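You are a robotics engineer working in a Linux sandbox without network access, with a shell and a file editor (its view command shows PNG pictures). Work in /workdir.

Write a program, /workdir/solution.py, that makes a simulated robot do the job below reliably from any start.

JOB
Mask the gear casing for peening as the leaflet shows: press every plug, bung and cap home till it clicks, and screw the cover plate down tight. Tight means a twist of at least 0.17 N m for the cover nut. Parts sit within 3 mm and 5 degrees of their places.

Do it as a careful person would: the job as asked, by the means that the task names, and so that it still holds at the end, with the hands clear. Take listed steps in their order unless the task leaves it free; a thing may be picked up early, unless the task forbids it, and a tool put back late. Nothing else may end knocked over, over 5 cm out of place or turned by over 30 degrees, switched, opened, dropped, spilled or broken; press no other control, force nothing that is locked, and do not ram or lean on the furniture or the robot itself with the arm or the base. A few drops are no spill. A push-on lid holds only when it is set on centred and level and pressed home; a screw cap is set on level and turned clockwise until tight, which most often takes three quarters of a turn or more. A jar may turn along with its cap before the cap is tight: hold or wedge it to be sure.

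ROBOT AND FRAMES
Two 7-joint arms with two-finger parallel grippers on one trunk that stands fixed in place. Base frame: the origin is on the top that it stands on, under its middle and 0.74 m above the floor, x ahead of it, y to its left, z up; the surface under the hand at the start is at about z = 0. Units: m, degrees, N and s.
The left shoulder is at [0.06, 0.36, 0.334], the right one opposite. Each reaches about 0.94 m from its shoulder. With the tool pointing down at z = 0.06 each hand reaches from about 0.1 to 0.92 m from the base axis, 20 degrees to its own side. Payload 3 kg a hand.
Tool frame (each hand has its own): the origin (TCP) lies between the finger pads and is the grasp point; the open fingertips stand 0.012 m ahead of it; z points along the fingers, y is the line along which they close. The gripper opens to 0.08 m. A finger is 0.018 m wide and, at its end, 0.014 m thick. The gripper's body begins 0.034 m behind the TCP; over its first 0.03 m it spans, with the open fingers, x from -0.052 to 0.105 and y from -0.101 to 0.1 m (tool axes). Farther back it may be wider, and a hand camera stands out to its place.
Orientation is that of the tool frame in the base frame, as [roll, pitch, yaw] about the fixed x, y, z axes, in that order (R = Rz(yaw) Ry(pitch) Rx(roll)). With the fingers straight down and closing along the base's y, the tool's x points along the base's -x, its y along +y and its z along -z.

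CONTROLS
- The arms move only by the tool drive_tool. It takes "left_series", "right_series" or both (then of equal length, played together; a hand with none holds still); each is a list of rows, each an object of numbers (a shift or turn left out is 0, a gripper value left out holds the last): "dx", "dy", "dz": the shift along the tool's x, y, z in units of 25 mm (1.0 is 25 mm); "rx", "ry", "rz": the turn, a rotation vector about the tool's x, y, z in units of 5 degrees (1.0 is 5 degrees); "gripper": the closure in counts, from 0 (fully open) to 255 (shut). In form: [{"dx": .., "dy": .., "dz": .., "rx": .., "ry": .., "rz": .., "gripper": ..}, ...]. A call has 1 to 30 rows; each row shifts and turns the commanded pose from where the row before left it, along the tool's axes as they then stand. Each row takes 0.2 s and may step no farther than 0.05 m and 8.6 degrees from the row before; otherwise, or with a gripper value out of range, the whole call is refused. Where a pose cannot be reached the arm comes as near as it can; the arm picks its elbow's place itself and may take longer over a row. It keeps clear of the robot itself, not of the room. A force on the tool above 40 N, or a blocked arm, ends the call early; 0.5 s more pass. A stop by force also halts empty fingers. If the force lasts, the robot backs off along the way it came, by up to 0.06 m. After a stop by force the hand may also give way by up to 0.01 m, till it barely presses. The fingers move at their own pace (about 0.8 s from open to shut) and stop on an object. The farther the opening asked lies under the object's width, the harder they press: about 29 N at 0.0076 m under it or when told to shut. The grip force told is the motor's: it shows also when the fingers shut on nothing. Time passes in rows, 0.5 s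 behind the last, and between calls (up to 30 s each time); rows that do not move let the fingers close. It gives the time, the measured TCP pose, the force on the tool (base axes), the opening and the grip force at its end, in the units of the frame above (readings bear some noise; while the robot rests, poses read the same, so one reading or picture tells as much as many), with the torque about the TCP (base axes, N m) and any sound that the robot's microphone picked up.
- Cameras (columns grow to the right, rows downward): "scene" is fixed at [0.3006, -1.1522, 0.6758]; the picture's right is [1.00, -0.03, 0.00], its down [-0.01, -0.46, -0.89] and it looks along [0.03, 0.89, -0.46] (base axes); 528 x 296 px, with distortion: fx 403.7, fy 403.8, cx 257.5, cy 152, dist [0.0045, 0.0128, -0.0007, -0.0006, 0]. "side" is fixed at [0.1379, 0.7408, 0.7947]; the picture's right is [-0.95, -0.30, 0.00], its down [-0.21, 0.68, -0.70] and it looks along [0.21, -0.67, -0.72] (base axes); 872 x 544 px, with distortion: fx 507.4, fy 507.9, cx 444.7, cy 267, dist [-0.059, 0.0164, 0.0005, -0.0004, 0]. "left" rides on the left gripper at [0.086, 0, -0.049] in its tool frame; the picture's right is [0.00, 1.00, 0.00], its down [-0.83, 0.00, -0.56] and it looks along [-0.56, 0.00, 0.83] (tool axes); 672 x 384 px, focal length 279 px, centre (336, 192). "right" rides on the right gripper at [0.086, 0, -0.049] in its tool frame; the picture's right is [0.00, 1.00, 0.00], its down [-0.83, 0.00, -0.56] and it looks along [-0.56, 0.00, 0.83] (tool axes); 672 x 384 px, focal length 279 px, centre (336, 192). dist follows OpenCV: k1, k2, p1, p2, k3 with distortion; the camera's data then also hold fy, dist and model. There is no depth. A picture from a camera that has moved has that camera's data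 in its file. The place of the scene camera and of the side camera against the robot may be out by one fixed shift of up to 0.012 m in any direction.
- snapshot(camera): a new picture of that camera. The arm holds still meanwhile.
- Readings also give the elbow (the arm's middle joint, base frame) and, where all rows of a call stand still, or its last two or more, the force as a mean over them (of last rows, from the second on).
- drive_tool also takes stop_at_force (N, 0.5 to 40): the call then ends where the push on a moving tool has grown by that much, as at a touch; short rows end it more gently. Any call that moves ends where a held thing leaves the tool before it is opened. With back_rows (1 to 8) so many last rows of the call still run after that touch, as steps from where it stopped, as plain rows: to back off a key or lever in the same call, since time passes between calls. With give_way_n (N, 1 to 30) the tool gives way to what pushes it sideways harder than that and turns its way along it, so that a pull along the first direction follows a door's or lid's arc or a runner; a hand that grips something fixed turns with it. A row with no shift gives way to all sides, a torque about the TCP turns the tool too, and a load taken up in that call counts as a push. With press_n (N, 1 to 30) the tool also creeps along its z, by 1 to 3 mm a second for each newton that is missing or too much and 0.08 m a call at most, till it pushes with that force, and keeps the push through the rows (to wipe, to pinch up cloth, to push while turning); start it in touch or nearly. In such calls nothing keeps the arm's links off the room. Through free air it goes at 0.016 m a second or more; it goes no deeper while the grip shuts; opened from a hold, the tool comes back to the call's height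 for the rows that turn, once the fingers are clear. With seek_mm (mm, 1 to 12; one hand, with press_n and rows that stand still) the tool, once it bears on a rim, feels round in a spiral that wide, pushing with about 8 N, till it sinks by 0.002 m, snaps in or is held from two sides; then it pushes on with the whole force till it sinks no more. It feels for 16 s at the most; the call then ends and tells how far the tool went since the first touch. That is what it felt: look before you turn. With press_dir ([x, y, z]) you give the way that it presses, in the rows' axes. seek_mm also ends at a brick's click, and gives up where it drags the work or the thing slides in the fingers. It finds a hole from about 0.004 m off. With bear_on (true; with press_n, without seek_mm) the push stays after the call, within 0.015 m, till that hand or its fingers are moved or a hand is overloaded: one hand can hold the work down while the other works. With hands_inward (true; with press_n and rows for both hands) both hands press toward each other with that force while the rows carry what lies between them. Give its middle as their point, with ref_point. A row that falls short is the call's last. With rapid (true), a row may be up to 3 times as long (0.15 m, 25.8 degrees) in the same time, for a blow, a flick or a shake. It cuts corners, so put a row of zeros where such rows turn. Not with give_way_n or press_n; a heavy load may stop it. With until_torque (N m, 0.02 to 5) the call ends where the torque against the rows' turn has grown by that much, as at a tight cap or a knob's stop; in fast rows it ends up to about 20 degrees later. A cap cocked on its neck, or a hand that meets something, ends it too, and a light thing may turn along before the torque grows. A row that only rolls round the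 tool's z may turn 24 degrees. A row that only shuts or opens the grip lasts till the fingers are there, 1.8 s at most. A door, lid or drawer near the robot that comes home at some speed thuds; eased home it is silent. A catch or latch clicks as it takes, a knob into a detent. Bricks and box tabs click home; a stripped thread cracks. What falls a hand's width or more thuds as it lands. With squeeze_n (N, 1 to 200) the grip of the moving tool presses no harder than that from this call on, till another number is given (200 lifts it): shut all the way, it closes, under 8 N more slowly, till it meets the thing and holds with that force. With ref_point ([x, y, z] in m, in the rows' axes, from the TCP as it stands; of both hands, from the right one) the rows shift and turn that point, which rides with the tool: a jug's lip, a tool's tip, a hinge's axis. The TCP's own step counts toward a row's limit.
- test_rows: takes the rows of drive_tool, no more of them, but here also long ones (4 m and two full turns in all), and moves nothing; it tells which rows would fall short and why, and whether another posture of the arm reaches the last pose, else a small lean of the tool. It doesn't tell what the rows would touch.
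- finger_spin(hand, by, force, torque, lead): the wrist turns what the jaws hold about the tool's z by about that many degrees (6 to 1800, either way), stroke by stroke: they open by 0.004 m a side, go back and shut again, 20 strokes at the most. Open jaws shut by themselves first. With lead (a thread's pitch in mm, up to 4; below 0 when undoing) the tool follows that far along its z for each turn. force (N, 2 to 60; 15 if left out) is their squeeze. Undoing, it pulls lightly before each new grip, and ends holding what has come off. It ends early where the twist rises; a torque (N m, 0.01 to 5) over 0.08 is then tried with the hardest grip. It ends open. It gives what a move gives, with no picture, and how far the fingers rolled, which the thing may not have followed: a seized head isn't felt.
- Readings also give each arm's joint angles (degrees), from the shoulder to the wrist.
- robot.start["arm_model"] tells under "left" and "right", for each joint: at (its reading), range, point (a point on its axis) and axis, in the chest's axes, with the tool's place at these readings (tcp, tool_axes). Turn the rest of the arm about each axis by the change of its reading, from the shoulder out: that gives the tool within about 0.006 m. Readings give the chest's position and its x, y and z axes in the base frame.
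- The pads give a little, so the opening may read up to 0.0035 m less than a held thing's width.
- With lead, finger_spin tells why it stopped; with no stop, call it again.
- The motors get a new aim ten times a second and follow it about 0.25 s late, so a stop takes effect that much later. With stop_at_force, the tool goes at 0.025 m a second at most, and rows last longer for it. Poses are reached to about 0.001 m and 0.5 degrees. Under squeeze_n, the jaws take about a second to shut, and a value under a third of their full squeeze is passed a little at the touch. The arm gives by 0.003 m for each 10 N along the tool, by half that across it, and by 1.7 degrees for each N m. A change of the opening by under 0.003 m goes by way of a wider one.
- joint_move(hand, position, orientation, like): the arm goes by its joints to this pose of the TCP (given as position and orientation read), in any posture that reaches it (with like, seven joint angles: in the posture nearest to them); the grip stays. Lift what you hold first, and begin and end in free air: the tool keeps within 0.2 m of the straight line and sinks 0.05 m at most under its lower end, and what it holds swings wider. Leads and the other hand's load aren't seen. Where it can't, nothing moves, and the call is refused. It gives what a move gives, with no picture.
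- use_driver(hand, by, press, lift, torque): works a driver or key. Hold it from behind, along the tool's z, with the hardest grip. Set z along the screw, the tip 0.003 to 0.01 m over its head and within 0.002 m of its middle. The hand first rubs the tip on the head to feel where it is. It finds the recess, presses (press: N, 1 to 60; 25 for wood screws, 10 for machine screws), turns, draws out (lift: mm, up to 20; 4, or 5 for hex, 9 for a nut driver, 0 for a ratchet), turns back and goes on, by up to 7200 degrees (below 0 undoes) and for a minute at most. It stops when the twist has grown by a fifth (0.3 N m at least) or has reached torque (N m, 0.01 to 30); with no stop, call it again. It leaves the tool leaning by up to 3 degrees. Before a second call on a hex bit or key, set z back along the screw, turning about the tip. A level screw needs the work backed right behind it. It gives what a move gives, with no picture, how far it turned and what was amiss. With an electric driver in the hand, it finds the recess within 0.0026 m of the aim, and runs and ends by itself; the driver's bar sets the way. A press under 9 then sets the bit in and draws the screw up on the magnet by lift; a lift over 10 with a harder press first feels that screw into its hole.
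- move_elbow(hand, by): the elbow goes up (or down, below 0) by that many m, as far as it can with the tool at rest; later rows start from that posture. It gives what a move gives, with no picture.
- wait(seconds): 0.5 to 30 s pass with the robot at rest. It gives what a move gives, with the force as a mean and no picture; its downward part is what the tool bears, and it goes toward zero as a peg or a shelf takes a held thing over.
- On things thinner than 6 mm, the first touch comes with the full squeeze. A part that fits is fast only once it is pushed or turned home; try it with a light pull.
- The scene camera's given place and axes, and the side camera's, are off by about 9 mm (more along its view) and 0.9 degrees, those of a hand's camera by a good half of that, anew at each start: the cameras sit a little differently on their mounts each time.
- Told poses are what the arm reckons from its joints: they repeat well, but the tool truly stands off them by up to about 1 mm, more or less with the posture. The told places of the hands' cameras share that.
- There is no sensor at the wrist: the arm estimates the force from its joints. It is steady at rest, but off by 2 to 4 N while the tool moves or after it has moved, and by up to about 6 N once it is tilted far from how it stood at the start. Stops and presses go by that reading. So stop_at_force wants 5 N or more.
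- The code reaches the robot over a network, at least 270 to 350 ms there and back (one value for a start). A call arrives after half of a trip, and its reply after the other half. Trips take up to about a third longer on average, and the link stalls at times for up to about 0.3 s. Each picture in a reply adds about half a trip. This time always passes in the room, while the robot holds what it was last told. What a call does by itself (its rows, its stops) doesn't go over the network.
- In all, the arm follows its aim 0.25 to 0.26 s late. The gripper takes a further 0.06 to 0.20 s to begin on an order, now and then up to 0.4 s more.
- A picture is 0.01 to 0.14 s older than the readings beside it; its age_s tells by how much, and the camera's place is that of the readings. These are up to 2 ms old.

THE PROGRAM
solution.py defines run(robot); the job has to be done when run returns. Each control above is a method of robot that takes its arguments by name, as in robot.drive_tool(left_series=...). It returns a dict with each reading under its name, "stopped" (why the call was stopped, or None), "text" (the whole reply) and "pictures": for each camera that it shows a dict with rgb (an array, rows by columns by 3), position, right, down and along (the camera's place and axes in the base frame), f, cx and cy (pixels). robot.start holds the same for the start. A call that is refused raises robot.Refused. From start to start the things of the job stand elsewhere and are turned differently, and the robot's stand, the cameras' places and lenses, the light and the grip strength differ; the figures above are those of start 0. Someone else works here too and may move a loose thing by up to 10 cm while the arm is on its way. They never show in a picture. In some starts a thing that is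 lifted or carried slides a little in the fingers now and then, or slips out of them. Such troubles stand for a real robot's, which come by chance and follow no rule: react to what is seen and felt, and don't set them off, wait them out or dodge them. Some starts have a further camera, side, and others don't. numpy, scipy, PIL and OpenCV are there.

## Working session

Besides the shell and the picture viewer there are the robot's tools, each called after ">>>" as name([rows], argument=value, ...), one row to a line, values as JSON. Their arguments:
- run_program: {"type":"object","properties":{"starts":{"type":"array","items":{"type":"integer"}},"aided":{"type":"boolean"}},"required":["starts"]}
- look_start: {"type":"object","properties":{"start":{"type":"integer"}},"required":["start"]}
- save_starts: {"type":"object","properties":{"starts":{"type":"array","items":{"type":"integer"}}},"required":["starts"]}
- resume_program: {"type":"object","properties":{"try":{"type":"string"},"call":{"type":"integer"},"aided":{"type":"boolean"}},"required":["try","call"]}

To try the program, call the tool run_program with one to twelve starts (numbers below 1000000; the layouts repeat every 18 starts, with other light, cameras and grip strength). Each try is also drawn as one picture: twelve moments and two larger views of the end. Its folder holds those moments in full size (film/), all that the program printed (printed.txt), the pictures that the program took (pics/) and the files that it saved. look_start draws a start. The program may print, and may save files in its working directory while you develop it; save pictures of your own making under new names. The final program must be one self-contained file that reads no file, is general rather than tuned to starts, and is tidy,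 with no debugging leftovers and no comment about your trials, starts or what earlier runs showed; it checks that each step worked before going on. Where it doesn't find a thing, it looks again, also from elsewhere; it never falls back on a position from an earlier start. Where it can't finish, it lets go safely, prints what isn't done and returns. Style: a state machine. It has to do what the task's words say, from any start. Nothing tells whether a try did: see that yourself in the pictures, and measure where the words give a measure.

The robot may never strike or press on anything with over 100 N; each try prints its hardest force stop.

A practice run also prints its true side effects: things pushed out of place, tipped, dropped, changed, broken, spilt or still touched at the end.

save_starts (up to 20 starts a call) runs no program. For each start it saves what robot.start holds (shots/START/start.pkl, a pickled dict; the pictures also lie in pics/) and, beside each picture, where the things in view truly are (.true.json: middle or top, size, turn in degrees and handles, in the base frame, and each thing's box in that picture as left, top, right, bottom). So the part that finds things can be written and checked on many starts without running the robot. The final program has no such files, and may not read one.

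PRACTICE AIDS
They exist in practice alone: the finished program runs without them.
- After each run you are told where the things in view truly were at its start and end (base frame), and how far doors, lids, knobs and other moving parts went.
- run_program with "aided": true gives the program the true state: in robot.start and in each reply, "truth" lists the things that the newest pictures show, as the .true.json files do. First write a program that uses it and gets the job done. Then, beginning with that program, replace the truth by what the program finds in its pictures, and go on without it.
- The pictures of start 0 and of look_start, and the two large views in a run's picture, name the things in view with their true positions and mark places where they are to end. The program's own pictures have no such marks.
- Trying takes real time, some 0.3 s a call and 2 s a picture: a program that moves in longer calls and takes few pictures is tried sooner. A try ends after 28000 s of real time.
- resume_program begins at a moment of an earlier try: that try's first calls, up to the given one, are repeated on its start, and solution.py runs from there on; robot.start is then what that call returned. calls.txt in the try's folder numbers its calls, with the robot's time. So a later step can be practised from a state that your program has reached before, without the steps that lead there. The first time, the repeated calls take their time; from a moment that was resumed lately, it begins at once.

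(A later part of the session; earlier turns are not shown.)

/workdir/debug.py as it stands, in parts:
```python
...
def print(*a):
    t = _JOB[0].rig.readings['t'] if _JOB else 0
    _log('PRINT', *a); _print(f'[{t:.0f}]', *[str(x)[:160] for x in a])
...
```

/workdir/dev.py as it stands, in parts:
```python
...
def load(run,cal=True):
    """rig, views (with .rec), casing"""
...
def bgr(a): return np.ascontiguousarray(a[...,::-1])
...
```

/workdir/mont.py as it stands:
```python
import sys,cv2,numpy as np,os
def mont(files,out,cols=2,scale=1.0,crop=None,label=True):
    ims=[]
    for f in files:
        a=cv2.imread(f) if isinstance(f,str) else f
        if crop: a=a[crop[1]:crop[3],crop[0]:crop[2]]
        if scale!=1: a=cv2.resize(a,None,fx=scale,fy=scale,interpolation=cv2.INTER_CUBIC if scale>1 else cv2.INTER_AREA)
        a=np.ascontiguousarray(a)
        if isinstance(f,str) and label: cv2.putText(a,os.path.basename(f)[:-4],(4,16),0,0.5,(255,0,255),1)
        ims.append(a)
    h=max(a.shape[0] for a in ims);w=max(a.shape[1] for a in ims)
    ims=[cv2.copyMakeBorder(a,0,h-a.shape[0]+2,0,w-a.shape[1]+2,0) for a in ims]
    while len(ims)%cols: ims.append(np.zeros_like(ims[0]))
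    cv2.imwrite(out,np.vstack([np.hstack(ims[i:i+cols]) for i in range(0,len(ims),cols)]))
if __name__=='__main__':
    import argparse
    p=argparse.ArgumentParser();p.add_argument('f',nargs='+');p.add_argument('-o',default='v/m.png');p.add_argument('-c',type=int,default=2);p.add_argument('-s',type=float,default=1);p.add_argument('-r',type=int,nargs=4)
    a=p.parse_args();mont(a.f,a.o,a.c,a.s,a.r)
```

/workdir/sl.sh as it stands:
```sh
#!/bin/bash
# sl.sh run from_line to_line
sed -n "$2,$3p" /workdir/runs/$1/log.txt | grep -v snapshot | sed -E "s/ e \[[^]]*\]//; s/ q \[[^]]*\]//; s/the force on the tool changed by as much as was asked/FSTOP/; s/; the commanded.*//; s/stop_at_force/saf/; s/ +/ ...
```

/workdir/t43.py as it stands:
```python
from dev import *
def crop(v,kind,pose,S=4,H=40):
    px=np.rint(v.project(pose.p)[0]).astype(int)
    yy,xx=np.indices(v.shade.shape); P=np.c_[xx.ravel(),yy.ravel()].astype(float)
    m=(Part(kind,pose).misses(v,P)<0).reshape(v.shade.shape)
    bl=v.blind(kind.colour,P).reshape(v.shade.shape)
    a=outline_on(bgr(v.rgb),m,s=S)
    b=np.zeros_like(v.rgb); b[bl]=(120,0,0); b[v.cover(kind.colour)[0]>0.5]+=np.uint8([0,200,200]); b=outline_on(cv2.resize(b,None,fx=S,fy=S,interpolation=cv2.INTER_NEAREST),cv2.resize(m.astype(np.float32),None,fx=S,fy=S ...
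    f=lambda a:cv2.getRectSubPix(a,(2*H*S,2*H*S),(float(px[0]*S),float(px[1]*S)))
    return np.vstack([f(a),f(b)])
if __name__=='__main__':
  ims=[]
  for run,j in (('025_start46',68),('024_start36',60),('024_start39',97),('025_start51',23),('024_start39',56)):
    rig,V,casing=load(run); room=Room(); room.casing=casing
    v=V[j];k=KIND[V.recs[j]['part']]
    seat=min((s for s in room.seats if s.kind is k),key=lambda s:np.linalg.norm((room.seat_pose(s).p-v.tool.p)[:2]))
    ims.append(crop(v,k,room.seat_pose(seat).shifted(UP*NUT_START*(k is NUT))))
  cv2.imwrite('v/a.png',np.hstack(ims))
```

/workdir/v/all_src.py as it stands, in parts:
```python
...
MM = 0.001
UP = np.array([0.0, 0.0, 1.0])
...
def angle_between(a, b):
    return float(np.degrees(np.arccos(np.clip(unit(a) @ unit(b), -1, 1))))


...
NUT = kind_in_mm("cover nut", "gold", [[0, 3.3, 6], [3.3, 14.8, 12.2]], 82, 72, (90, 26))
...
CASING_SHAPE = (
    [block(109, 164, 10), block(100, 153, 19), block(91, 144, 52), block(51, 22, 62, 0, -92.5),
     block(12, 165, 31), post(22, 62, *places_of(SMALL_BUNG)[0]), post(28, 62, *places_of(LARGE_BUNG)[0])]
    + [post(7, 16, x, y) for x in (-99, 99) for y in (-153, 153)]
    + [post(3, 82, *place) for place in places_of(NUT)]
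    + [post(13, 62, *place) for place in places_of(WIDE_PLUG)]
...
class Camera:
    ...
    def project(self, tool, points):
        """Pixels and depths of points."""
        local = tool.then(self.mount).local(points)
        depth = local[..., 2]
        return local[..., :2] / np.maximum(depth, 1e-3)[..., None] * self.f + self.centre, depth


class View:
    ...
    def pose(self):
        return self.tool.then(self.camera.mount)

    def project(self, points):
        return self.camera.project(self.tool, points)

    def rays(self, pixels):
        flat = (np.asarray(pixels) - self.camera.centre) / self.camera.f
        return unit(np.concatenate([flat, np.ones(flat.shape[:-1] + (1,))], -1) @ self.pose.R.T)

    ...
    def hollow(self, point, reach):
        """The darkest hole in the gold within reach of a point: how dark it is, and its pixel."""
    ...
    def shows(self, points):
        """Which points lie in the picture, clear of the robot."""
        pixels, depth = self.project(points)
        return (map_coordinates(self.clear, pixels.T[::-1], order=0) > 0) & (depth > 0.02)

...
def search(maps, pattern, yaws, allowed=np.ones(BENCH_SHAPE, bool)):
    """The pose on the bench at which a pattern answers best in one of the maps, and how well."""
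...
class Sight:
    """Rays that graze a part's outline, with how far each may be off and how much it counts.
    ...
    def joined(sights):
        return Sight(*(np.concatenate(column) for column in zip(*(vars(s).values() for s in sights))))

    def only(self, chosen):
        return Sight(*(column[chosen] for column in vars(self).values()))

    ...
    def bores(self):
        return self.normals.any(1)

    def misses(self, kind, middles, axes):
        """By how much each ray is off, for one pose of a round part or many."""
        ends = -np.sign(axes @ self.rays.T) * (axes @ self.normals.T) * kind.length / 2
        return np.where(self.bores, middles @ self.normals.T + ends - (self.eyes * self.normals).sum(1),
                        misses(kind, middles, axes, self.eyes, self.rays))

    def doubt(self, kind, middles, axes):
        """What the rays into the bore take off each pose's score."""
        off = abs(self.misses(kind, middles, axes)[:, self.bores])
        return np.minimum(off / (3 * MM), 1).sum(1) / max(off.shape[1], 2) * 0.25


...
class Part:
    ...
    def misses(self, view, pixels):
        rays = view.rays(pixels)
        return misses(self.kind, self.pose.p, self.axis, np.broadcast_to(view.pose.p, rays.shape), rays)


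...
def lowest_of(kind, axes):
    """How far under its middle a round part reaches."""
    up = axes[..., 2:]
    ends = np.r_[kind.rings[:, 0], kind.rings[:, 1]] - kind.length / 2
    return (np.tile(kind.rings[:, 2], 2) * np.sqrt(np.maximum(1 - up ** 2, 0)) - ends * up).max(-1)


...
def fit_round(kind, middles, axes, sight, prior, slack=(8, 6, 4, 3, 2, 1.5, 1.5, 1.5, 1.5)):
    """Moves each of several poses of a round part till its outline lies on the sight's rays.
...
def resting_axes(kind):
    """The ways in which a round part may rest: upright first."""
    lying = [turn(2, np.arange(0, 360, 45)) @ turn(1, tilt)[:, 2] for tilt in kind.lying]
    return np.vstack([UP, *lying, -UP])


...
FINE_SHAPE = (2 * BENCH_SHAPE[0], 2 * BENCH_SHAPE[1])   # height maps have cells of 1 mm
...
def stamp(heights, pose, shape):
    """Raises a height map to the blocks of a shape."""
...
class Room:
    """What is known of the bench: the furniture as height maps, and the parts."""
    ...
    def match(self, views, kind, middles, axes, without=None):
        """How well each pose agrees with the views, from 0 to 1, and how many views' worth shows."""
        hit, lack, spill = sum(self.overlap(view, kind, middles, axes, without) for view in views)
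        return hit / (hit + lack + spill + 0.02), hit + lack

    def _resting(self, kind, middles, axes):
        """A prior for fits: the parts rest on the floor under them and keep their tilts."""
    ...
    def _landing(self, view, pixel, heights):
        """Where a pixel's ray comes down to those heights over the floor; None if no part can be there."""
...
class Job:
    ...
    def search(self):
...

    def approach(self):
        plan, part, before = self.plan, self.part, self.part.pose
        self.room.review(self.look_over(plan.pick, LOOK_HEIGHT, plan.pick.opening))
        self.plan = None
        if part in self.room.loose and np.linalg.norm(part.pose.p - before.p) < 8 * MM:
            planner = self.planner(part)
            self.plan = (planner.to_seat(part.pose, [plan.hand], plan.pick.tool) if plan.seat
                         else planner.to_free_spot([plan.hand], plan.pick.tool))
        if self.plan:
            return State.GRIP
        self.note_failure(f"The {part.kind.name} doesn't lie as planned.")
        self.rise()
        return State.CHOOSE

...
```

View /workdir/v/a.png

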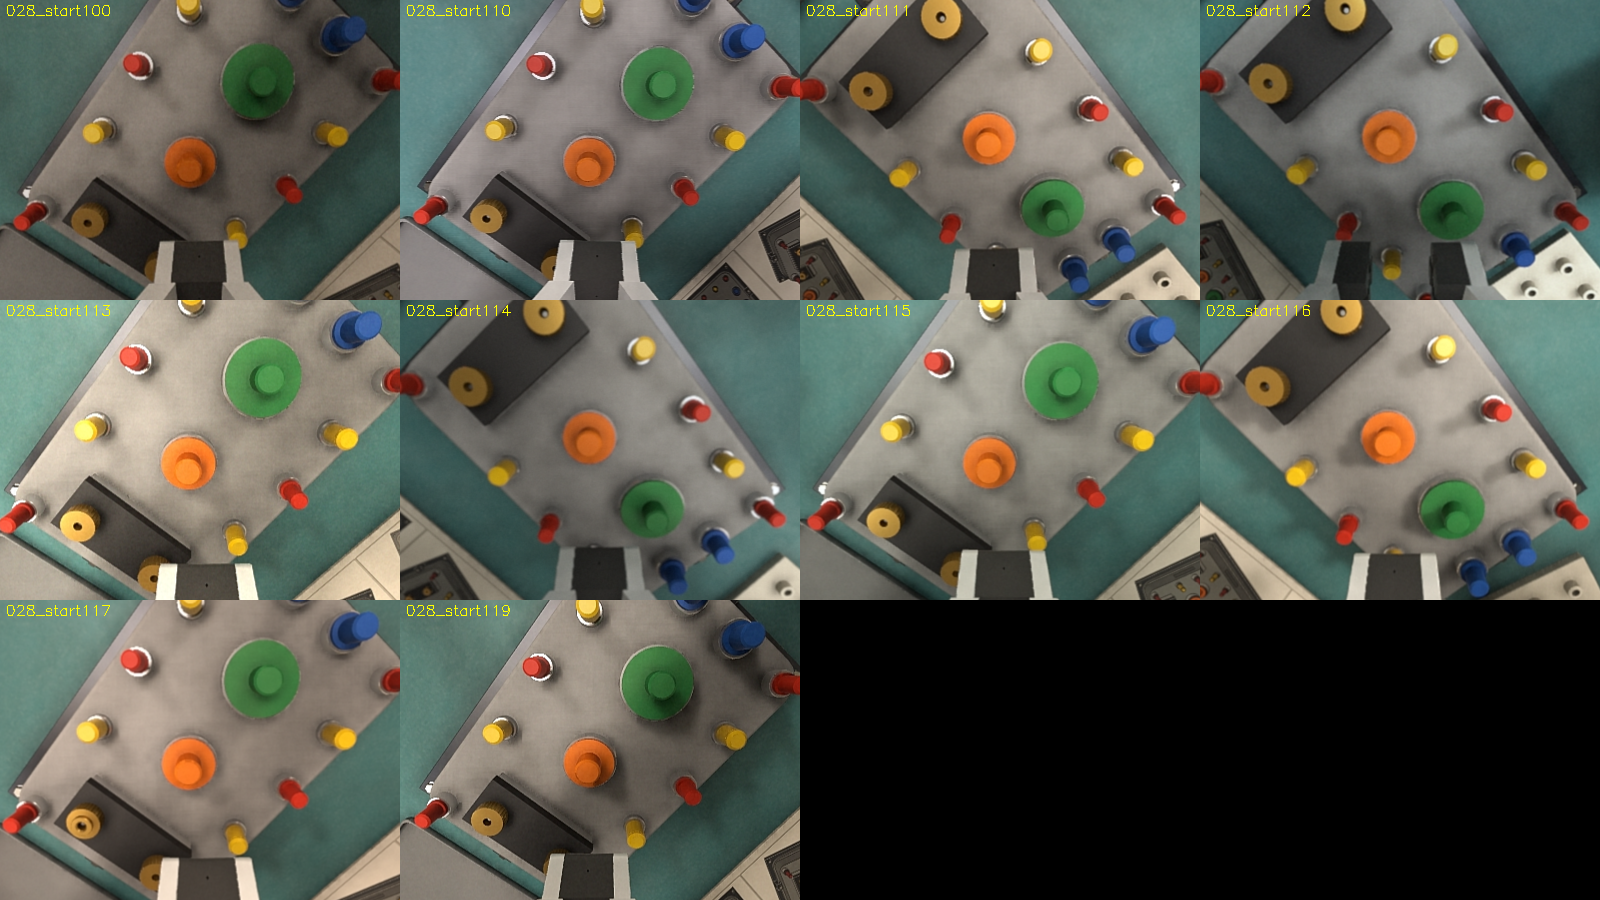

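```bash
cd /workdir && n=$(grep -n "cover nut" runs/028_start117/log.txt | grep -E "APPROACH|EXAMINE" | head -1 | cut -d: -f1); m=$(grep -n "small bung" runs/028_start117/log.txt | grep "APPROACH" | head -1 | cut -d: -f1); ./sl.sh 028_start117 $n $m | grep -vE "^ [0-9]+ t|^ (small|wide|large|stud)" | cut -c1-150
```

```text
EXAMINE cover nut
 casing [340. 168.6 0. ] -0.01
 cover nut [180. 67.6 7. ] t1 n7 
CHOOSE 
EXAMINE cover nut
 casing [340. 168.6 0. ] -0.01
 cover nut [405.1 -21.9 7.9] t2 n2 
CHOOSE 
 plan left cover nut [405.1 -21.9 7.9] t2 -> [374.4 76.1 79.4] cost 3.5 1.0 0.6 th14 o0.0 z15.4 w14 cpu 0.7
APPROACH cover nut
 plan left cover nut [405.2 -21.7 8. ] t3 -> [305.4 76.1 79.4] cost 2.9 0.6 0.2 th14 o0.0 z16.9 w14 cpu 0.4
 TRUE [406. -20. 8.] tilt 0 tool est [405.2 -21.7 8. ]
GRIP cover nut
PRINT The cover nut has left the fingers.
 TRUE [347. -18. 8.] tilt 180 tool est 
SEARCH 
 casing [340. 168.6 0. ] -0.01
 cover nut [180.1 68.3 7.4] t0 n3 
 cover nut [346.4 -18.7 5.7] t1 n4 
CHOOSE 
EXAMINE cover nut
 casing [340. 168.6 0. ] -0.01
 cover nut [346. -18.9 5.5] t0 n6 
CHOOSE 
EXAMINE cover nut
 casing [340. 168.6 0. ] -0.01
 cover nut [180.1 67.3 8. ] t1 n2 
CHOOSE 
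 plan right cover nut [346. -19. 5.5] t1 -> [305.4 76.1 79.4] cost 3.7 2.2 0.2 th0 o0.0 z15.4 w10 cpu 0.3
APPROACH cover nut
 plan right cover nut [345.7 -19.3 5.8] t2 -> [305.4 76.1 79.4] cost 3.5 2.0 0.2 th0 o0.0 z15.4 w10 cpu 0.3
 TRUE [181. 69. 8.] tilt 0 tool est [345.7 -19.3 5.8]
GRIP cover nut
 held [-0.3 -0. 8.4] lean -0.1 -0.0 
 TRUE [181. 69. 8.] tilt 0 tool [-91.8 163.8 140.8] est 
CARRY cover nut
 in_hand True
 held [-0.3 -0. 10.4] lean -0.1 -0.0 shift [-0.6 -0.2 0. ]
 TRUE [181. 69. 8.] tilt 0 tool [68.7 103.8 104.3] est 
SET cover nut
 TRUE [181. 69. 8.] tilt 0 tool [68.3 104. 86.7] est 
RELEASE cover nut
 shows_at ('cover nut', np.False_)
PRINT The cover nut didn't stay on its seat.
 TRUE [181. 69. 8.] tilt 0 tool est 
SEARCH 
 casing [340. 168.6 0. ] -0.01
 cover nut [180.2 68. 7.8] t2 n5 
CHOOSE 
TIGHTEN cover nut
 stroke (270, 0.16)
 stroke (270, 0.16)
 stroke (270, 0.16)
 stroke (270, 0.3)
 stroke (270, 0.3)
 stroke (270, 0.3)
 stroke (270, 0.3)
 stroke (270, 0.3)
 stroke (270, 0.3)
 shows_at ('cover nut', np.True_)
 TRUE [306. 76. 80.] tilt 180 tool est 
CHOOSE 
EXAMINE cover nut
 casing [340. 168.6 0. ] -0.01
 cover nut [180. 67.5 7.4] t2 n7 
CHOOSE 
 plan right cover nut [180. 67.5 7.4] t2 -> [374.4 76.1 79.4] cost 3.6 1.4 0.3 th14 o0.0 z15.4 w18 cpu 0.7
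APPROACH cover nut
 plan right cover nut [180.2 67.5 7.2] t2 -> [374.4 76.1 79.4] cost 3.5 1.4 0.2 th14 o0.0 z15.4 w18 cpu 0.3
 TRUE [181. 69. 8.] tilt 0 tool est [180.2 67.5 7.2]
GRIP cover nut
 held [-1.4 -0. 7.8] lean 13.8 -0.0 
 TRUE [180. 67. 142.] tilt 0 tool [-1.5 -0.4 7.4] est 
CARRY cover nut
 in_hand True
 held [-1.5 0. 8.3] lean 13.8 -0.0 shift [-0.7 0. 0. ]
 TRUE [374. 76. 105.] tilt 2 tool [-1.2 0.1 6.9] est 
SET cover nut
 TRUE [374. 76. 85.] tilt 0 tool [-1.8 0.2 8. ] est 
RELEASE cover nut
 shows_at ('cover nut', np.True_)
 TRUE [374. 76. 85.] tilt 0 tool est 
CHOOSE 
TIGHTEN cover nut
 stroke (270, 0.3)
 stroke (270, 0.3)
 stroke (270, 0.3)
 stroke (270, 0.3)
 stroke (270, 0.3)
 stroke (270, 0.3)
 stroke (270, 0.3)
 stroke (270, 0.3)
 stroke (10, 0.16)
 stroke (270, 0.16)
 stroke (110, 0.16)
 stroke (20, 0.16)
 stroke (270, 0.3)
 stroke (270, 0.3)
 stroke (270, 0.3)
 stroke (270, 0.3)
 stroke (270, 0.3)
 stroke (270, 0.3)
 shows_at ('cover nut', np.True_)
 TRUE [374. 76. 79.] tilt 0 tool est 
CHOOSE 
 plan right small bung [329.5 -199.7 21. ] t1 -> [340. 155.6 68.5] cost 3.1 1.2 0.2 th14 o0.0 z30.2 w18 cpu 1.6
APPROACH small bung
```

```bash
cd /workdir && cat src/e_shapes.py; sed -n '/def hollow/,/^    def [a-z_]*(self, [^m]/p' src/d_camera.py
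```

```text
# ------------------------------------------------ fitting parts to pictures

HELD_SWINGS = np.array([0, -15, 15, -30, 30, -50, 50])
PLATE_SPREAD = (8, 8, 0.15, 0.1, 0.1, 5)


@dataclass
class Sight:
    """Rays that graze a part's outline, with how far each may be off and how much it counts.

    A ray into the bore of the part's end comes twice, with a normal for each way that it may be off.
    """
    eyes: np.ndarray
    rays: np.ndarray
    normals: np.ndarray
    errors: np.ndarray
    weights: np.ndarray

    @staticmethod
    def of(view, pixels, point, bore=None):
        """Each view's outline counts as eight rays, however many it has."""
        rays = view.rays(pixels[::len(pixels) // 160 + 1])
        normals, weights = np.zeros_like(rays), np.full(len(rays), 8 / max(len(rays), 30))
        if bore is not None:
            ray = view.rays(bore)
            rays, normals, weights = np.vstack([rays, ray, ray]), np.vstack([normals, *across(ray)]), np.r_[weights, 4, 4]
        error = 3.2 * MM * np.linalg.norm(point - view.pose.p)
        return Sight(np.tile(view.pose.p, (len(rays), 1)), rays, normals, np.full(len(rays), error), weights)

    @staticmethod
    def joined(sights):
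        return Sight(*(np.concatenate(column) for column in zip(*(vars(s).values() for s in sights))))

    def only(self, chosen):
        return Sight(*(column[chosen] for column in vars(self).values()))

    @property
    def bores(self):
        return self.normals.any(1)

    def misses(self, kind, middles, axes):
        """By how much each ray is off, for one pose of a round part or many."""
        ends = -np.sign(axes @ self.rays.T) * (axes @ self.normals.T) * kind.length / 2
        return np.where(self.bores, middles @ self.normals.T + ends - (self.eyes * self.normals).sum(1),
                        misses(kind, middles, axes, self.eyes, self.rays))

    def doubt(self, kind, middles, axes):
        """What the rays into the bore take off each pose's score."""
        off = abs(self.misses(kind, middles, axes)[:, self.bores])
        return np.minimum(off / (3 * MM), 1).sum(1) / max(off.shape[1], 2) * 0.25


@dataclass(eq=False)
class Part:
    """A part, by the pose of its middle, and the sights that this pose rests on."""
    kind: Kind
    pose: Pose
    sights: list = field(default_factory=list)
    examined: bool = False   # it was looked at closely from two sides
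    proof: float = 0.0       # how surely a cap's open end is where the pose has it

    @property
    def axis(self):
        return self.pose.R[:, 2]

    @property
    def tilt(self):
        return angle_between(self.axis, UP)

    def skin(self):
        return self.pose.place(skin_of(self.kind))

    def misses(self, view, pixels):
        rays = view.rays(pixels)
        return misses(self.kind, self.pose.p, self.axis, np.broadcast_to(view.pose.p, rays.shape), rays)


def pose_along(middle, axis):
    return Pose(np.array(middle), np.column_stack([*across(axis), axis]))


def box_skin(low, high, spacing):
    """Points on the faces of a box."""
    lines = [np.linspace(a, b, int(np.ceil((b - a) / spacing)) + 1) for a, b in zip(low, high)]
    points = np.stack(np.meshgrid(*lines), -1).reshape(-1, 3)
    return points[((points == low) | (points == high)).any(1)]


@lru_cache
def skin_of(kind):
    """Points on a part's surface, from its middle."""
    if kind is PLATE:
        return box_skin(-PLATE_HALF, PLATE_HALF, MM)
    circles = [(radius, z) for low, high, radius in kind.rings
               for z in np.linspace(low, high, int((high - low) / MM) + 2)]
    circles += [(r, z) for low, high, radius in kind.rings
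                for r in np.arange(MM / 2, radius, MM) for z in (low, high)]
    return np.vstack([turn(2, np.linspace(0, 360, int(7 * r / MM) + 2))[:, :, 0] * r
                      + [0, 0, z - kind.length / 2] for r, z in circles])


def lowest_of(kind, axes):
    """How far under its middle a round part reaches."""
    up = axes[..., 2:]
    ends = np.r_[kind.rings[:, 0], kind.rings[:, 1]] - kind.length / 2
    return (np.tile(kind.rings[:, 2], 2) * np.sqrt(np.maximum(1 - up ** 2, 0)) - ends * up).max(-1)


def misses(kind, middles, axes, eyes, rays):
    """By how much each ray misses a round part, for one pose or many; below 0 where it hits."""
    cos = axes @ rays.T
    sin = np.sqrt(np.maximum(1 - cos ** 2, 1e-10))
    side = abs(axes @ np.cross(rays, eyes).T - np.cross(middles, axes) @ rays.T) / sin + 1e-7
    along = (axes @ eyes.T - (axes * middles).sum(-1, keepdims=True)
             - cos * ((eyes * rays).sum(1) - middles @ rays.T)) / sin
    nearest = np.inf
    for low, high, radius in kind.rings:
        minor = np.maximum(radius * abs(cos), MM)
        straight = np.maximum((high - low) / 2 * sin + radius * abs(cos) - minor, 0)
        beyond = np.maximum(abs(along - (low + high - kind.length) / 2 * sin) - straight, 0) / minor
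        size = np.sqrt((side / radius) ** 2 + beyond ** 2)
        slope = np.sqrt((side / radius ** 2) ** 2 + (beyond / minor) ** 2)
        nearest = np.minimum(nearest, size * (size - 1) / slope)
    return nearest


def fit_round(kind, middles, axes, sight, prior, slack=(8, 6, 4, 3, 2, 1.5, 1.5, 1.5, 1.5)):
    """Moves each of several poses of a round part till its outline lies on the sight's rays.

    The prior gives further misfits for poses; slack is what counts as an outlier in each round.
    """
    for allowed in slack:
        first = unit(np.cross(axes, [0.31, 0.53, 0.79]))
        shifts, leans = np.zeros((2, 6) + axes.shape)
        shifts[1:4] = np.eye(3)[:, None] * MM
        leans[4:] = np.array([first, np.cross(axes, first)]) / 15
        moved = middles + 0.05 * shifts, unit(axes + 0.05 * leans)
        outline = sight.misses(kind, *moved) / sight.errors
        beliefs = prior(*moved)
        weights = np.c_[sight.weights / (1 + (outline[0] / allowed) ** 2) ** 2,
                        1 / (1 + (beliefs[0] / 3) ** 2)]
        misfit = np.concatenate([outline, beliefs], -1)
        slopes = ((misfit[1:] - misfit[0]) / 0.05).transpose(1, 0, 2)
        weighted = slopes * weights[:, None]
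        step = -np.linalg.solve(weighted @ slopes.transpose(0, 2, 1) + 0.02 * np.eye(5),
                                weighted @ misfit[0, :, :, None])[..., 0]
        step /= np.maximum(1, abs(step).max(1, keepdims=True) / 5)
        middles = middles + np.einsum("hk,khi->hi", step, shifts[1:])
        axes = unit(axes + np.einsum("hk,khi->hi", step, leans[1:]))
    return middles, axes


def squared(held, kind):
    """A part's pose in the tool frame once the pads have centred it and, unless they hold it
    by its ends, turned it square to them."""
    held = leaned(held, held.p * [1, 0, 1], unit(held.R[:, 2] * [1, abs(held.R[1, 2]) > 0.85, 1]))
    if kind is PLATE:
        width = np.array([0, np.sign(held.R[1, 0]), 0])
        held.R = np.column_stack([width, np.cross(held.R[:, 2], width), held.R[:, 2]])
    return held


def slips_of(pose, tool):
    """The middles and axes to which a part may have slipped between the pads, and how unlikely each is."""
    down, aside, swing = np.array(list(product(np.arange(-3, 12, 0.5), range(-4, 5, 2), HELD_SWINGS))).T
    sideways = unit(np.cross(tool.R[:, 1], UP))
    slides = (np.outer(aside, sideways) + np.outer(down, np.cross(tool.R[:, 1], sideways))) * MM
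    swings = tool.R @ turn(1, swing) @ tool.R.T
    return (swings @ (pose.p - tool.p) + tool.p + slides, swings @ pose.R[:, 2],
            0.007 * abs(down) + 0.04 * abs(aside) + 0.1 * (swing != 0) + 0.001 * abs(swing))


def resting_axes(kind):
    """The ways in which a round part may rest: upright first."""
    lying = [turn(2, np.arange(0, 360, 45)) @ turn(1, tilt)[:, 2] for tilt in kind.lying]
    return np.vstack([UP, *lying, -UP])


def plate_edges(pose, eye):
    """Points on the plate's outline as it shows from there, and the ways outward."""
    ways = np.repeat([[1, 0, 0], [-1, 0, 0], [0, 1, 0], [0, -1, 0]], 12, axis=0)
    points = (ways + ways[:, [1, 0, 2]] * np.tile(np.linspace(-0.88, 0.88, 12), 4)[:, None]) * PLATE_HALF
    faces_eye = ((pose.local(eye) - points) * ways).sum(1) > 0
    points[:, 2] = np.where(faces_eye, -PLATE_HALF[2], PLATE_HALF[2])
    return points, ways


def fit_plate(views, pose, spread, reaches=(5, 3, 2)):
    """Fits the plate to its edges; spread is how far it may move, in mm and degrees about its axes.

    Gives its pose and the share of its outline that was found there.
    """
    start, values = pose, np.zeros(6)

    def moved(change):
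        return start.then(Pose(change[:3] * MM, from_rotvec(np.radians(change[3:]))))

    def misfit(change, seen):
        return np.concatenate([((view.project(moved(change).place(points))[0] - pixels) * normal).sum(1)
                               for view, points, pixels, normal in seen] + [change / spread])

    for reach in reaches:
        seen, limits, shown = [], [], 0
        for view in views:
            points, ways = plate_edges(pose, view.pose.p)
            scale = view.camera.f * MM / np.linalg.norm(pose.p - view.pose.p)
            found, pixels, normal = view.edges(pose.place(points), ways @ pose.R.T,
                                               reach * max(scale, 0.8), view.plate_shade)
            seen.append((view, points[found], pixels, normal))
            limits += [max(1.2, scale)] * len(pixels)
            shown += view.shows(pose.place(points)).sum()
        fit = least_squares(misfit, values, args=(seen,), loss="soft_l1", f_scale=0.5, max_nfev=20)
        values, pose = fit.x, moved(fit.x)
    return pose, (abs(fit.fun[:-6]) < limits).sum() / max(shown, 16)


def settle_plate(views, pose):
    """Fits the lying plate from several places round a rough pose, since its shadow has edges too."""
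    best = fit_plate(views, pose, PLATE_SPREAD, (5, 4, 3, 2))
    for way in (pose.R[:, 0] * 7 * MM, pose.R[:, 1] * 9 * MM):
        others = [fit_plate(views, best[0].shifted(way * sign), PLATE_SPREAD, (5, 4, 3, 2)) for sign in (-1, 1)]
        best = max([best] + others, key=lambda fit: fit[1])
    return best
    def hollow(self, point, reach):
        """The darkest hole in the gold within reach of a point: how dark it is, and its pixel."""
        pixel, depth = self.project(point)
        scale = self.camera.f / max(depth, 0.02)
        size, half = 2 * int(4.8 * MM * scale) + 3, int(reach * scale) + 1
        window = (2 * (half + size) + 1,) * 2
        gold, shade = (cv2.getRectSubPix(image.astype(np.float32), window, np.rint(pixel).tolist())
                       for image in (self.masks["gold"], self.shade))
        shade = cv2.GaussianBlur(shade, (0, 0), 0.5 * MM * scale) * gold
        dark = cv2.morphologyEx(shade, cv2.MORPH_BLACKHAT, cv2.getStructuringElement(cv2.MORPH_ELLIPSE, (size, size)))
        dark *= gold
        offsets = np.moveaxis(np.indices(window)[::-1], 0, -1) - half - size
        peak = np.unravel_index((dark * (np.linalg.norm(offsets, axis=2) <= half)).argmax(), window)
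        _, labels = cv2.connectedComponents((dark >= dark[peak] / 2).view(np.uint8))
        return dark[peak], np.rint(pixel) + offsets[labels == labels[peak]].mean(0)

    def from_above(self, image, z, outside=0.0):
```

```bash
cd /workdir && cat > t52.py <<'E'
from dev import *
from t43 import crop
rig,V,casing=load('028_start117')
for j,r in enumerate(V.recs[:62]): print(j,r['state'][:4],end='; ')
P=np.array([.3465,-.0185,.0075]); ims=[]
for j,r in enumerate(V.recs[:50]):
    if j<20: continue
    v=V[j]
    if v.shows(P[None])[0] and np.linalg.norm(v.pose.p-P)<0.3 and r['state'] in('search','examine','approach'):
        px=v.project(P)[0]; a=cv2.resize(cv2.getRectSubPix(bgr(v.rgb),(70,70),tuple(map(float,px))),None,fx=4,fy=4,interpolation=cv2.INTER_CUBIC)
        cv2.putText(a,f"{j} {r['state']} {angle_between(v.pose.p-P,UP):.0f}",(5,15),0,0.5,(0,255,255)); ims.append(a)
while len(ims)%5: ims.append(ims[0]*0)
cv2.imwrite('v/a.png',np.vstack([np.hstack(ims[i:i+5]) for i in range(0,len(ims),5)]))
E
python3 t52.py
```

```text
0 surv; 1 surv; 2 surv; 3 surv; 4 surv; 5 surv; 6 surv; 7 surv; 8 surv; 9 surv; 10 surv; 11 surv; 12 surv; 13 surv; 14 appr; 15 carr; 16 rele; 17 exam; 18 exam; 19 exam; 20 exam; 21 appr; 22 sear; 23 sear; 24 sear; 25 sear; 26 sear; 27 sear; 28 sear; 29 sear; 30 sear; 31 sear; 32 exam; 33 exam; 34 exam; 35 exam; 36 appr; 37 carr; 38 rele; 39 sear; 40 sear; 41 sear; 42 sear; 43 sear; 44 sear; 45 sear; 46 sear; 47 sear; 48 sear; 49 tigh; 50 tigh; 51 exam; 52 exam; 53 appr; 54 carr; 55 rele; 56 tigh; 57 tigh; 58 appr; 59 carr; 60 rele; 61 appr; 
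```

View /workdir/v/a.png

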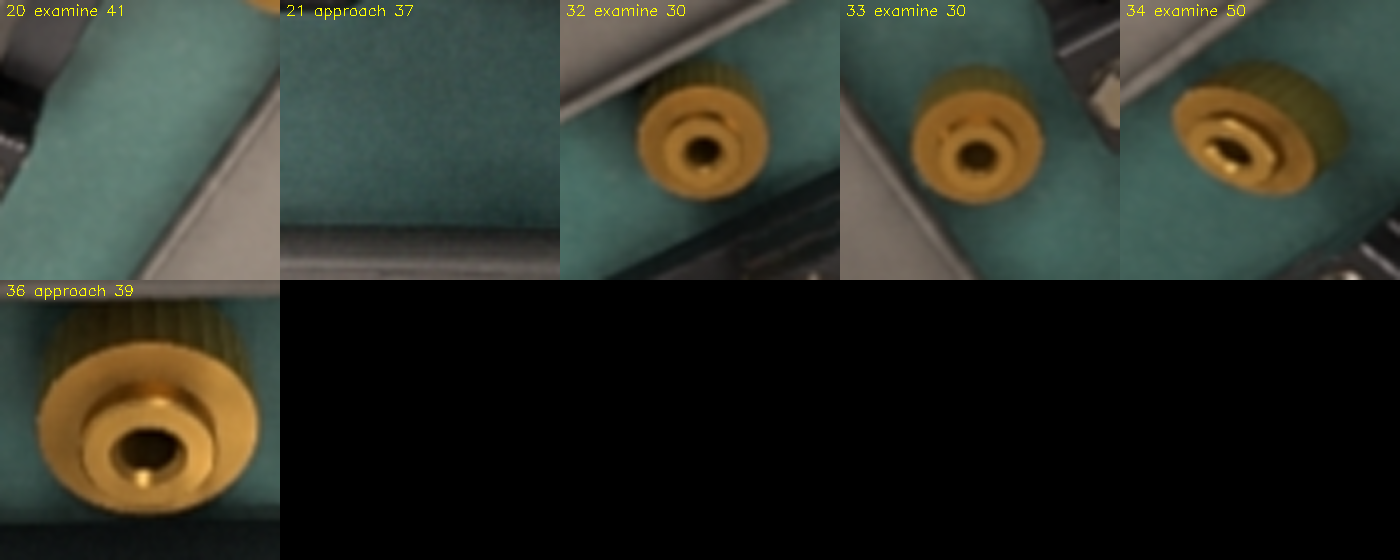

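```bash
cd /workdir && grep -l "tilt 1[0-9][0-9]" runs/0*/log.txt | while read f; do echo $f $(grep -B30 "tilt 1[5-9][0-9]" $f | grep -E "^[A-Z]+ [a-z]" | awk '{print $2,$3}' | sort | uniq -c | tr '\n' ' '); done; grep -h "cover nut \[" runs/02[4-8]*/log.txt | grep -v plan | grep -oE " t[0-9]+ " | sort | uniq -c | sort -k1nr | head -30 | tr '\n' ' '
cat > t53.py <<'E'
from dev import *
rig,V,casing=load('028_start117')
room=Room(); room.casing=casing; room.ground=np.zeros(FINE_SHAPE,np.float32); stamp(room.ground,casing,CASING_SHAPE); room.floor=cv2.morphologyEx(room.ground, cv2.MORPH_OPEN, np.ones((27, 27), np.uint8))
P=np.array([.3465,-.0185,.0075])
views=[V[32],V[33]]
kind=NUT;axes=resting_axes(kind)
middles=room._landing(views[0],views[0].project(P)[0],lowest_of(kind,axes))
sight = Sight.joined([room.sight(each, kind, middles[0], 12 * MM) for each in views])
print(sight.bores.sum(),[v.hollow(P,10*MM) for v in views])
sight.weights[~sight.bores] *= 2
m,a=fit_round(kind, middles, axes, sight, room._resting(kind, middles, axes))
sc,_=room.match(views,kind,m,a); d=sight.doubt(kind,m,a)
for i in (0,-1): print(m[i]*1000,a[i],sc[i],d[i],sight.misses(kind,m[i],a[i])[sight.bores]*1000)
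E
python3 t53.py
```

```text
runs/024_start34/log.txt
runs/024_start37/log.txt
runs/024_start38/log.txt
runs/024_start39/log.txt
runs/024_start41/log.txt 3 cover nut
runs/025_start46/log.txt
runs/025_start47/log.txt
runs/025_start52/log.txt
runs/025_start59/log.txt
runs/026_start55/log.txt
runs/026_start56/log.txt
runs/027_start100/log.txt
runs/027_start101/log.txt
runs/027_start106/log.txt
runs/027_start109/log.txt
runs/028_start100/log.txt
runs/028_start110/log.txt
runs/028_start113/log.txt
runs/028_start117/log.txt 3 cover nut
runs/028_start119/log.txt
    152  t1      107  t2       32  t0        6  t3        6  t4        6  t5        5  t24        5  t25        5  t26        4  t178        4  t179        2  t23        2  t6        1  t180  4 [(np.float32(1.2614572), array([339.73, 174.56])), (np.float32(1.001236), array([339.19, 174.94]))]
[345.66 -19.13   5.08] [0.01 0.01 1.  ] 0.9329930612767001 0.03382672228360941 [-0.05 -0.41  0.9   0.26]
[345.9  -19.08   6.96] [ 0.04 -0.   -1.  ] 0.955314000500641 0.024000908503931523 [-0.42  0.37  0.16 -0.21]
```

```bash
cd /workdir && cat > t54.py <<'E'
# collect close views of resting nuts: crops + camera, for the flip test
from dev import *
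import re,sys
out=[]
runs=sorted(os.path.basename(d) for d in glob.glob('runs/02[4-9]_start*') if os.path.exists(d+'/views.pkl'))
for run in runs[int(sys.argv[1])::2]:
    L=open(f'runs/{run}/log.txt').read().split('\n')
    rig,V,casing=load(run); byn={r['n']:j for j,r in enumerate(V.recs)}
    for i,l in enumerate(L):
        if l in('EXAMINE cover nut','APPROACH cover nut'):
            k=i+1; js=[]; pos=[]
            while L[k].startswith(' '):
                m=re.match(r'  (\d+) snapshot',L[k])
                if m: js.append(byn[int(m[1])])
                m=re.search(r'cover nut \[\s*(\S+)\s+(\S+)\s+([^\s\]]+)\s*\] t(\d+)',L[k])
                if m: pos.append([float(x) for x in m.groups()])
                k+=1
            if not js or not pos: continue
            v=V[js[0]]; p=min(pos,key=lambda p:np.linalg.norm(v.project(np.array(p[:3])/1000)[0]-[336,192]))
            if 10<p[3]<170: continue
            out+= [(run,j,l[:3],p,i) for j in js]
            V[js[0]]=None
pickle.dump(out,open(f'v/nuts{sys.argv[1]}.pkl','wb')); print(len(out))
E
(OMP_NUM_THREADS=1 python3 t54.py 0 &  OMP_NUM_THREADS=1 python3 t54.py 1; wait)
cat > t55.py <<'E'
from dev import *
import sys
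R=pickle.load(open(f'v/nuts{sys.argv[1]}.pkl','rb')); last=None; out=[]
for run,j,st,p,i in R:
    if run!=last:
        rig,V,casing=load(run); last=run
        room=Room(); room.casing=casing; room.ground=np.zeros(FINE_SHAPE,np.float32); stamp(room.ground,casing,CASING_SHAPE); room.floor=room.ground
    v=V[j]; P=np.array(p[:3])/1000; flipped=p[3]>90 or (run=='028_start117' and abs(p[0]-346)<3)
    disc=P+UP*1.65*MM*(1 if p[3]<90 else -1)
    s=room.sight(v,NUT,P,5*MM); 
    if not s.bores.any(): out.append((run,j,st,flipped,np.nan,0,0,i)); continue
    o=s.only(~s.bores); m0=disc-UP*1.65*MM
    def prior(m,a): return np.concatenate([(m-m0)/[1,1,0.1*MM],(a-UP)/0.005],-1)
    m,a=fit_round(NUT,m0[None],UP[None],o,prior,(4,3,2,1.5,1.5,1.5))
    ray=s.rays[s.bores][0]; top=m[0]+UP*NUT.length/2
    # height at which the ray passes the axis
    d=(top-v.pose.p); t=(d[:2]@ray[:2])/(ray[:2]@ray[:2]); hit=v.pose.p+t*ray
    out.append((run,j,st,flipped,(hit[2]-top[2])*1000,angle_between(-ray,UP),np.linalg.norm(hit[:2]-top[:2])*1000,i))
    V[j]=None
pickle.dump(out,open(f'v/bore{sys.argv[1]}.pkl','wb'))
E
(OMP_NUM_THREADS=1 python3 t55.py 0 &  OMP_NUM_THREADS=1 python3 t55.py 1; wait); python3 - <<'E'
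import pickle,numpy as np
np.set_printoptions(precision=2,suppress=True)
R=pickle.load(open('/workdir/v/bore0.pkl','rb'))+pickle.load(open('/workdir/v/bore1.pkl','rb'))
for st in('EXA','APP'):
    a=np.array([r[4:7] for r in R if r[2]==st and not r[3]]); print(st,len(a),'nan',np.isnan(a[:,0]).sum()); a=a[~np.isnan(a[:,0])]
    print(np.percentile(a,[0,1,10,50,90,99,100],axis=0).T)
for r in R:
    if r[3] or abs(r[4])>1.6: print(r[0],r[1],r[2],r[3],np.array(r[4:7]))
E
```

```text
190
237
EXA 298 nan 17
[[-3.01 -2.28 -1.22 -0.82 -0.42  0.53  1.08]
 [29.61 29.81 30.16 31.37 32.46 32.81 33.12]
 [ 0.    0.    0.02  0.09  0.23  0.53  0.76]]
APP 116 nan 0
[[-3.02 -1.2  -0.8  -0.44 -0.23  0.01  0.14]
 [10.06 20.76 30.96 41.94 51.29 59.25 60.84]
 [ 0.    0.    0.02  0.08  0.25  0.56  0.76]]
024_start30 18 EXA False [-2.4  31.39  0.  ]
025_start42 33 EXA False [-1.69 30.45  0.24]
025_start48 18 EXA False [-2.98 31.7   0.1 ]
026_start53 20 EXA False [-2.03 30.78  0.15]
026_start60 30 APP False [-3.02 10.06  0.24]
028_start114 24 EXA False [-1.71 31.05  0.08]
024_start41 66 EXA True [ 2.1  30.64  0.15]
024_start41 67 EXA True [ 1.97 30.75  0.17]
024_start41 82 EXA True [ 2.38 30.44  0.28]
024_start41 83 EXA True [ 2.01 30.39  0.01]
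025_start59 32 EXA True [ 2.03 31.02  0.04]
025_start59 33 EXA True [ 1.97 30.87  0.13]
025_start59 41 APP True [ 2.22 32.27  0.04]
025_start59 43 EXA True [ 1.96 31.12  0.02]
025_start59 44 EXA True [ 2.16 30.52  0.16]
025_start59 45 APP True [ 2.73 61.64  0.44]
027_start102 18 EXA False [-2.25 31.13  0.02]
027_start102 27 EXA False [-3.01 30.98  0.09]
028_start117 32 EXA True [ 2.11 30.71  0.2 ]
028_start117 33 EXA True [ 1.95 31.02  0.07]
028_start117 36 APP True [ 2.42 40.77  0.52]
```

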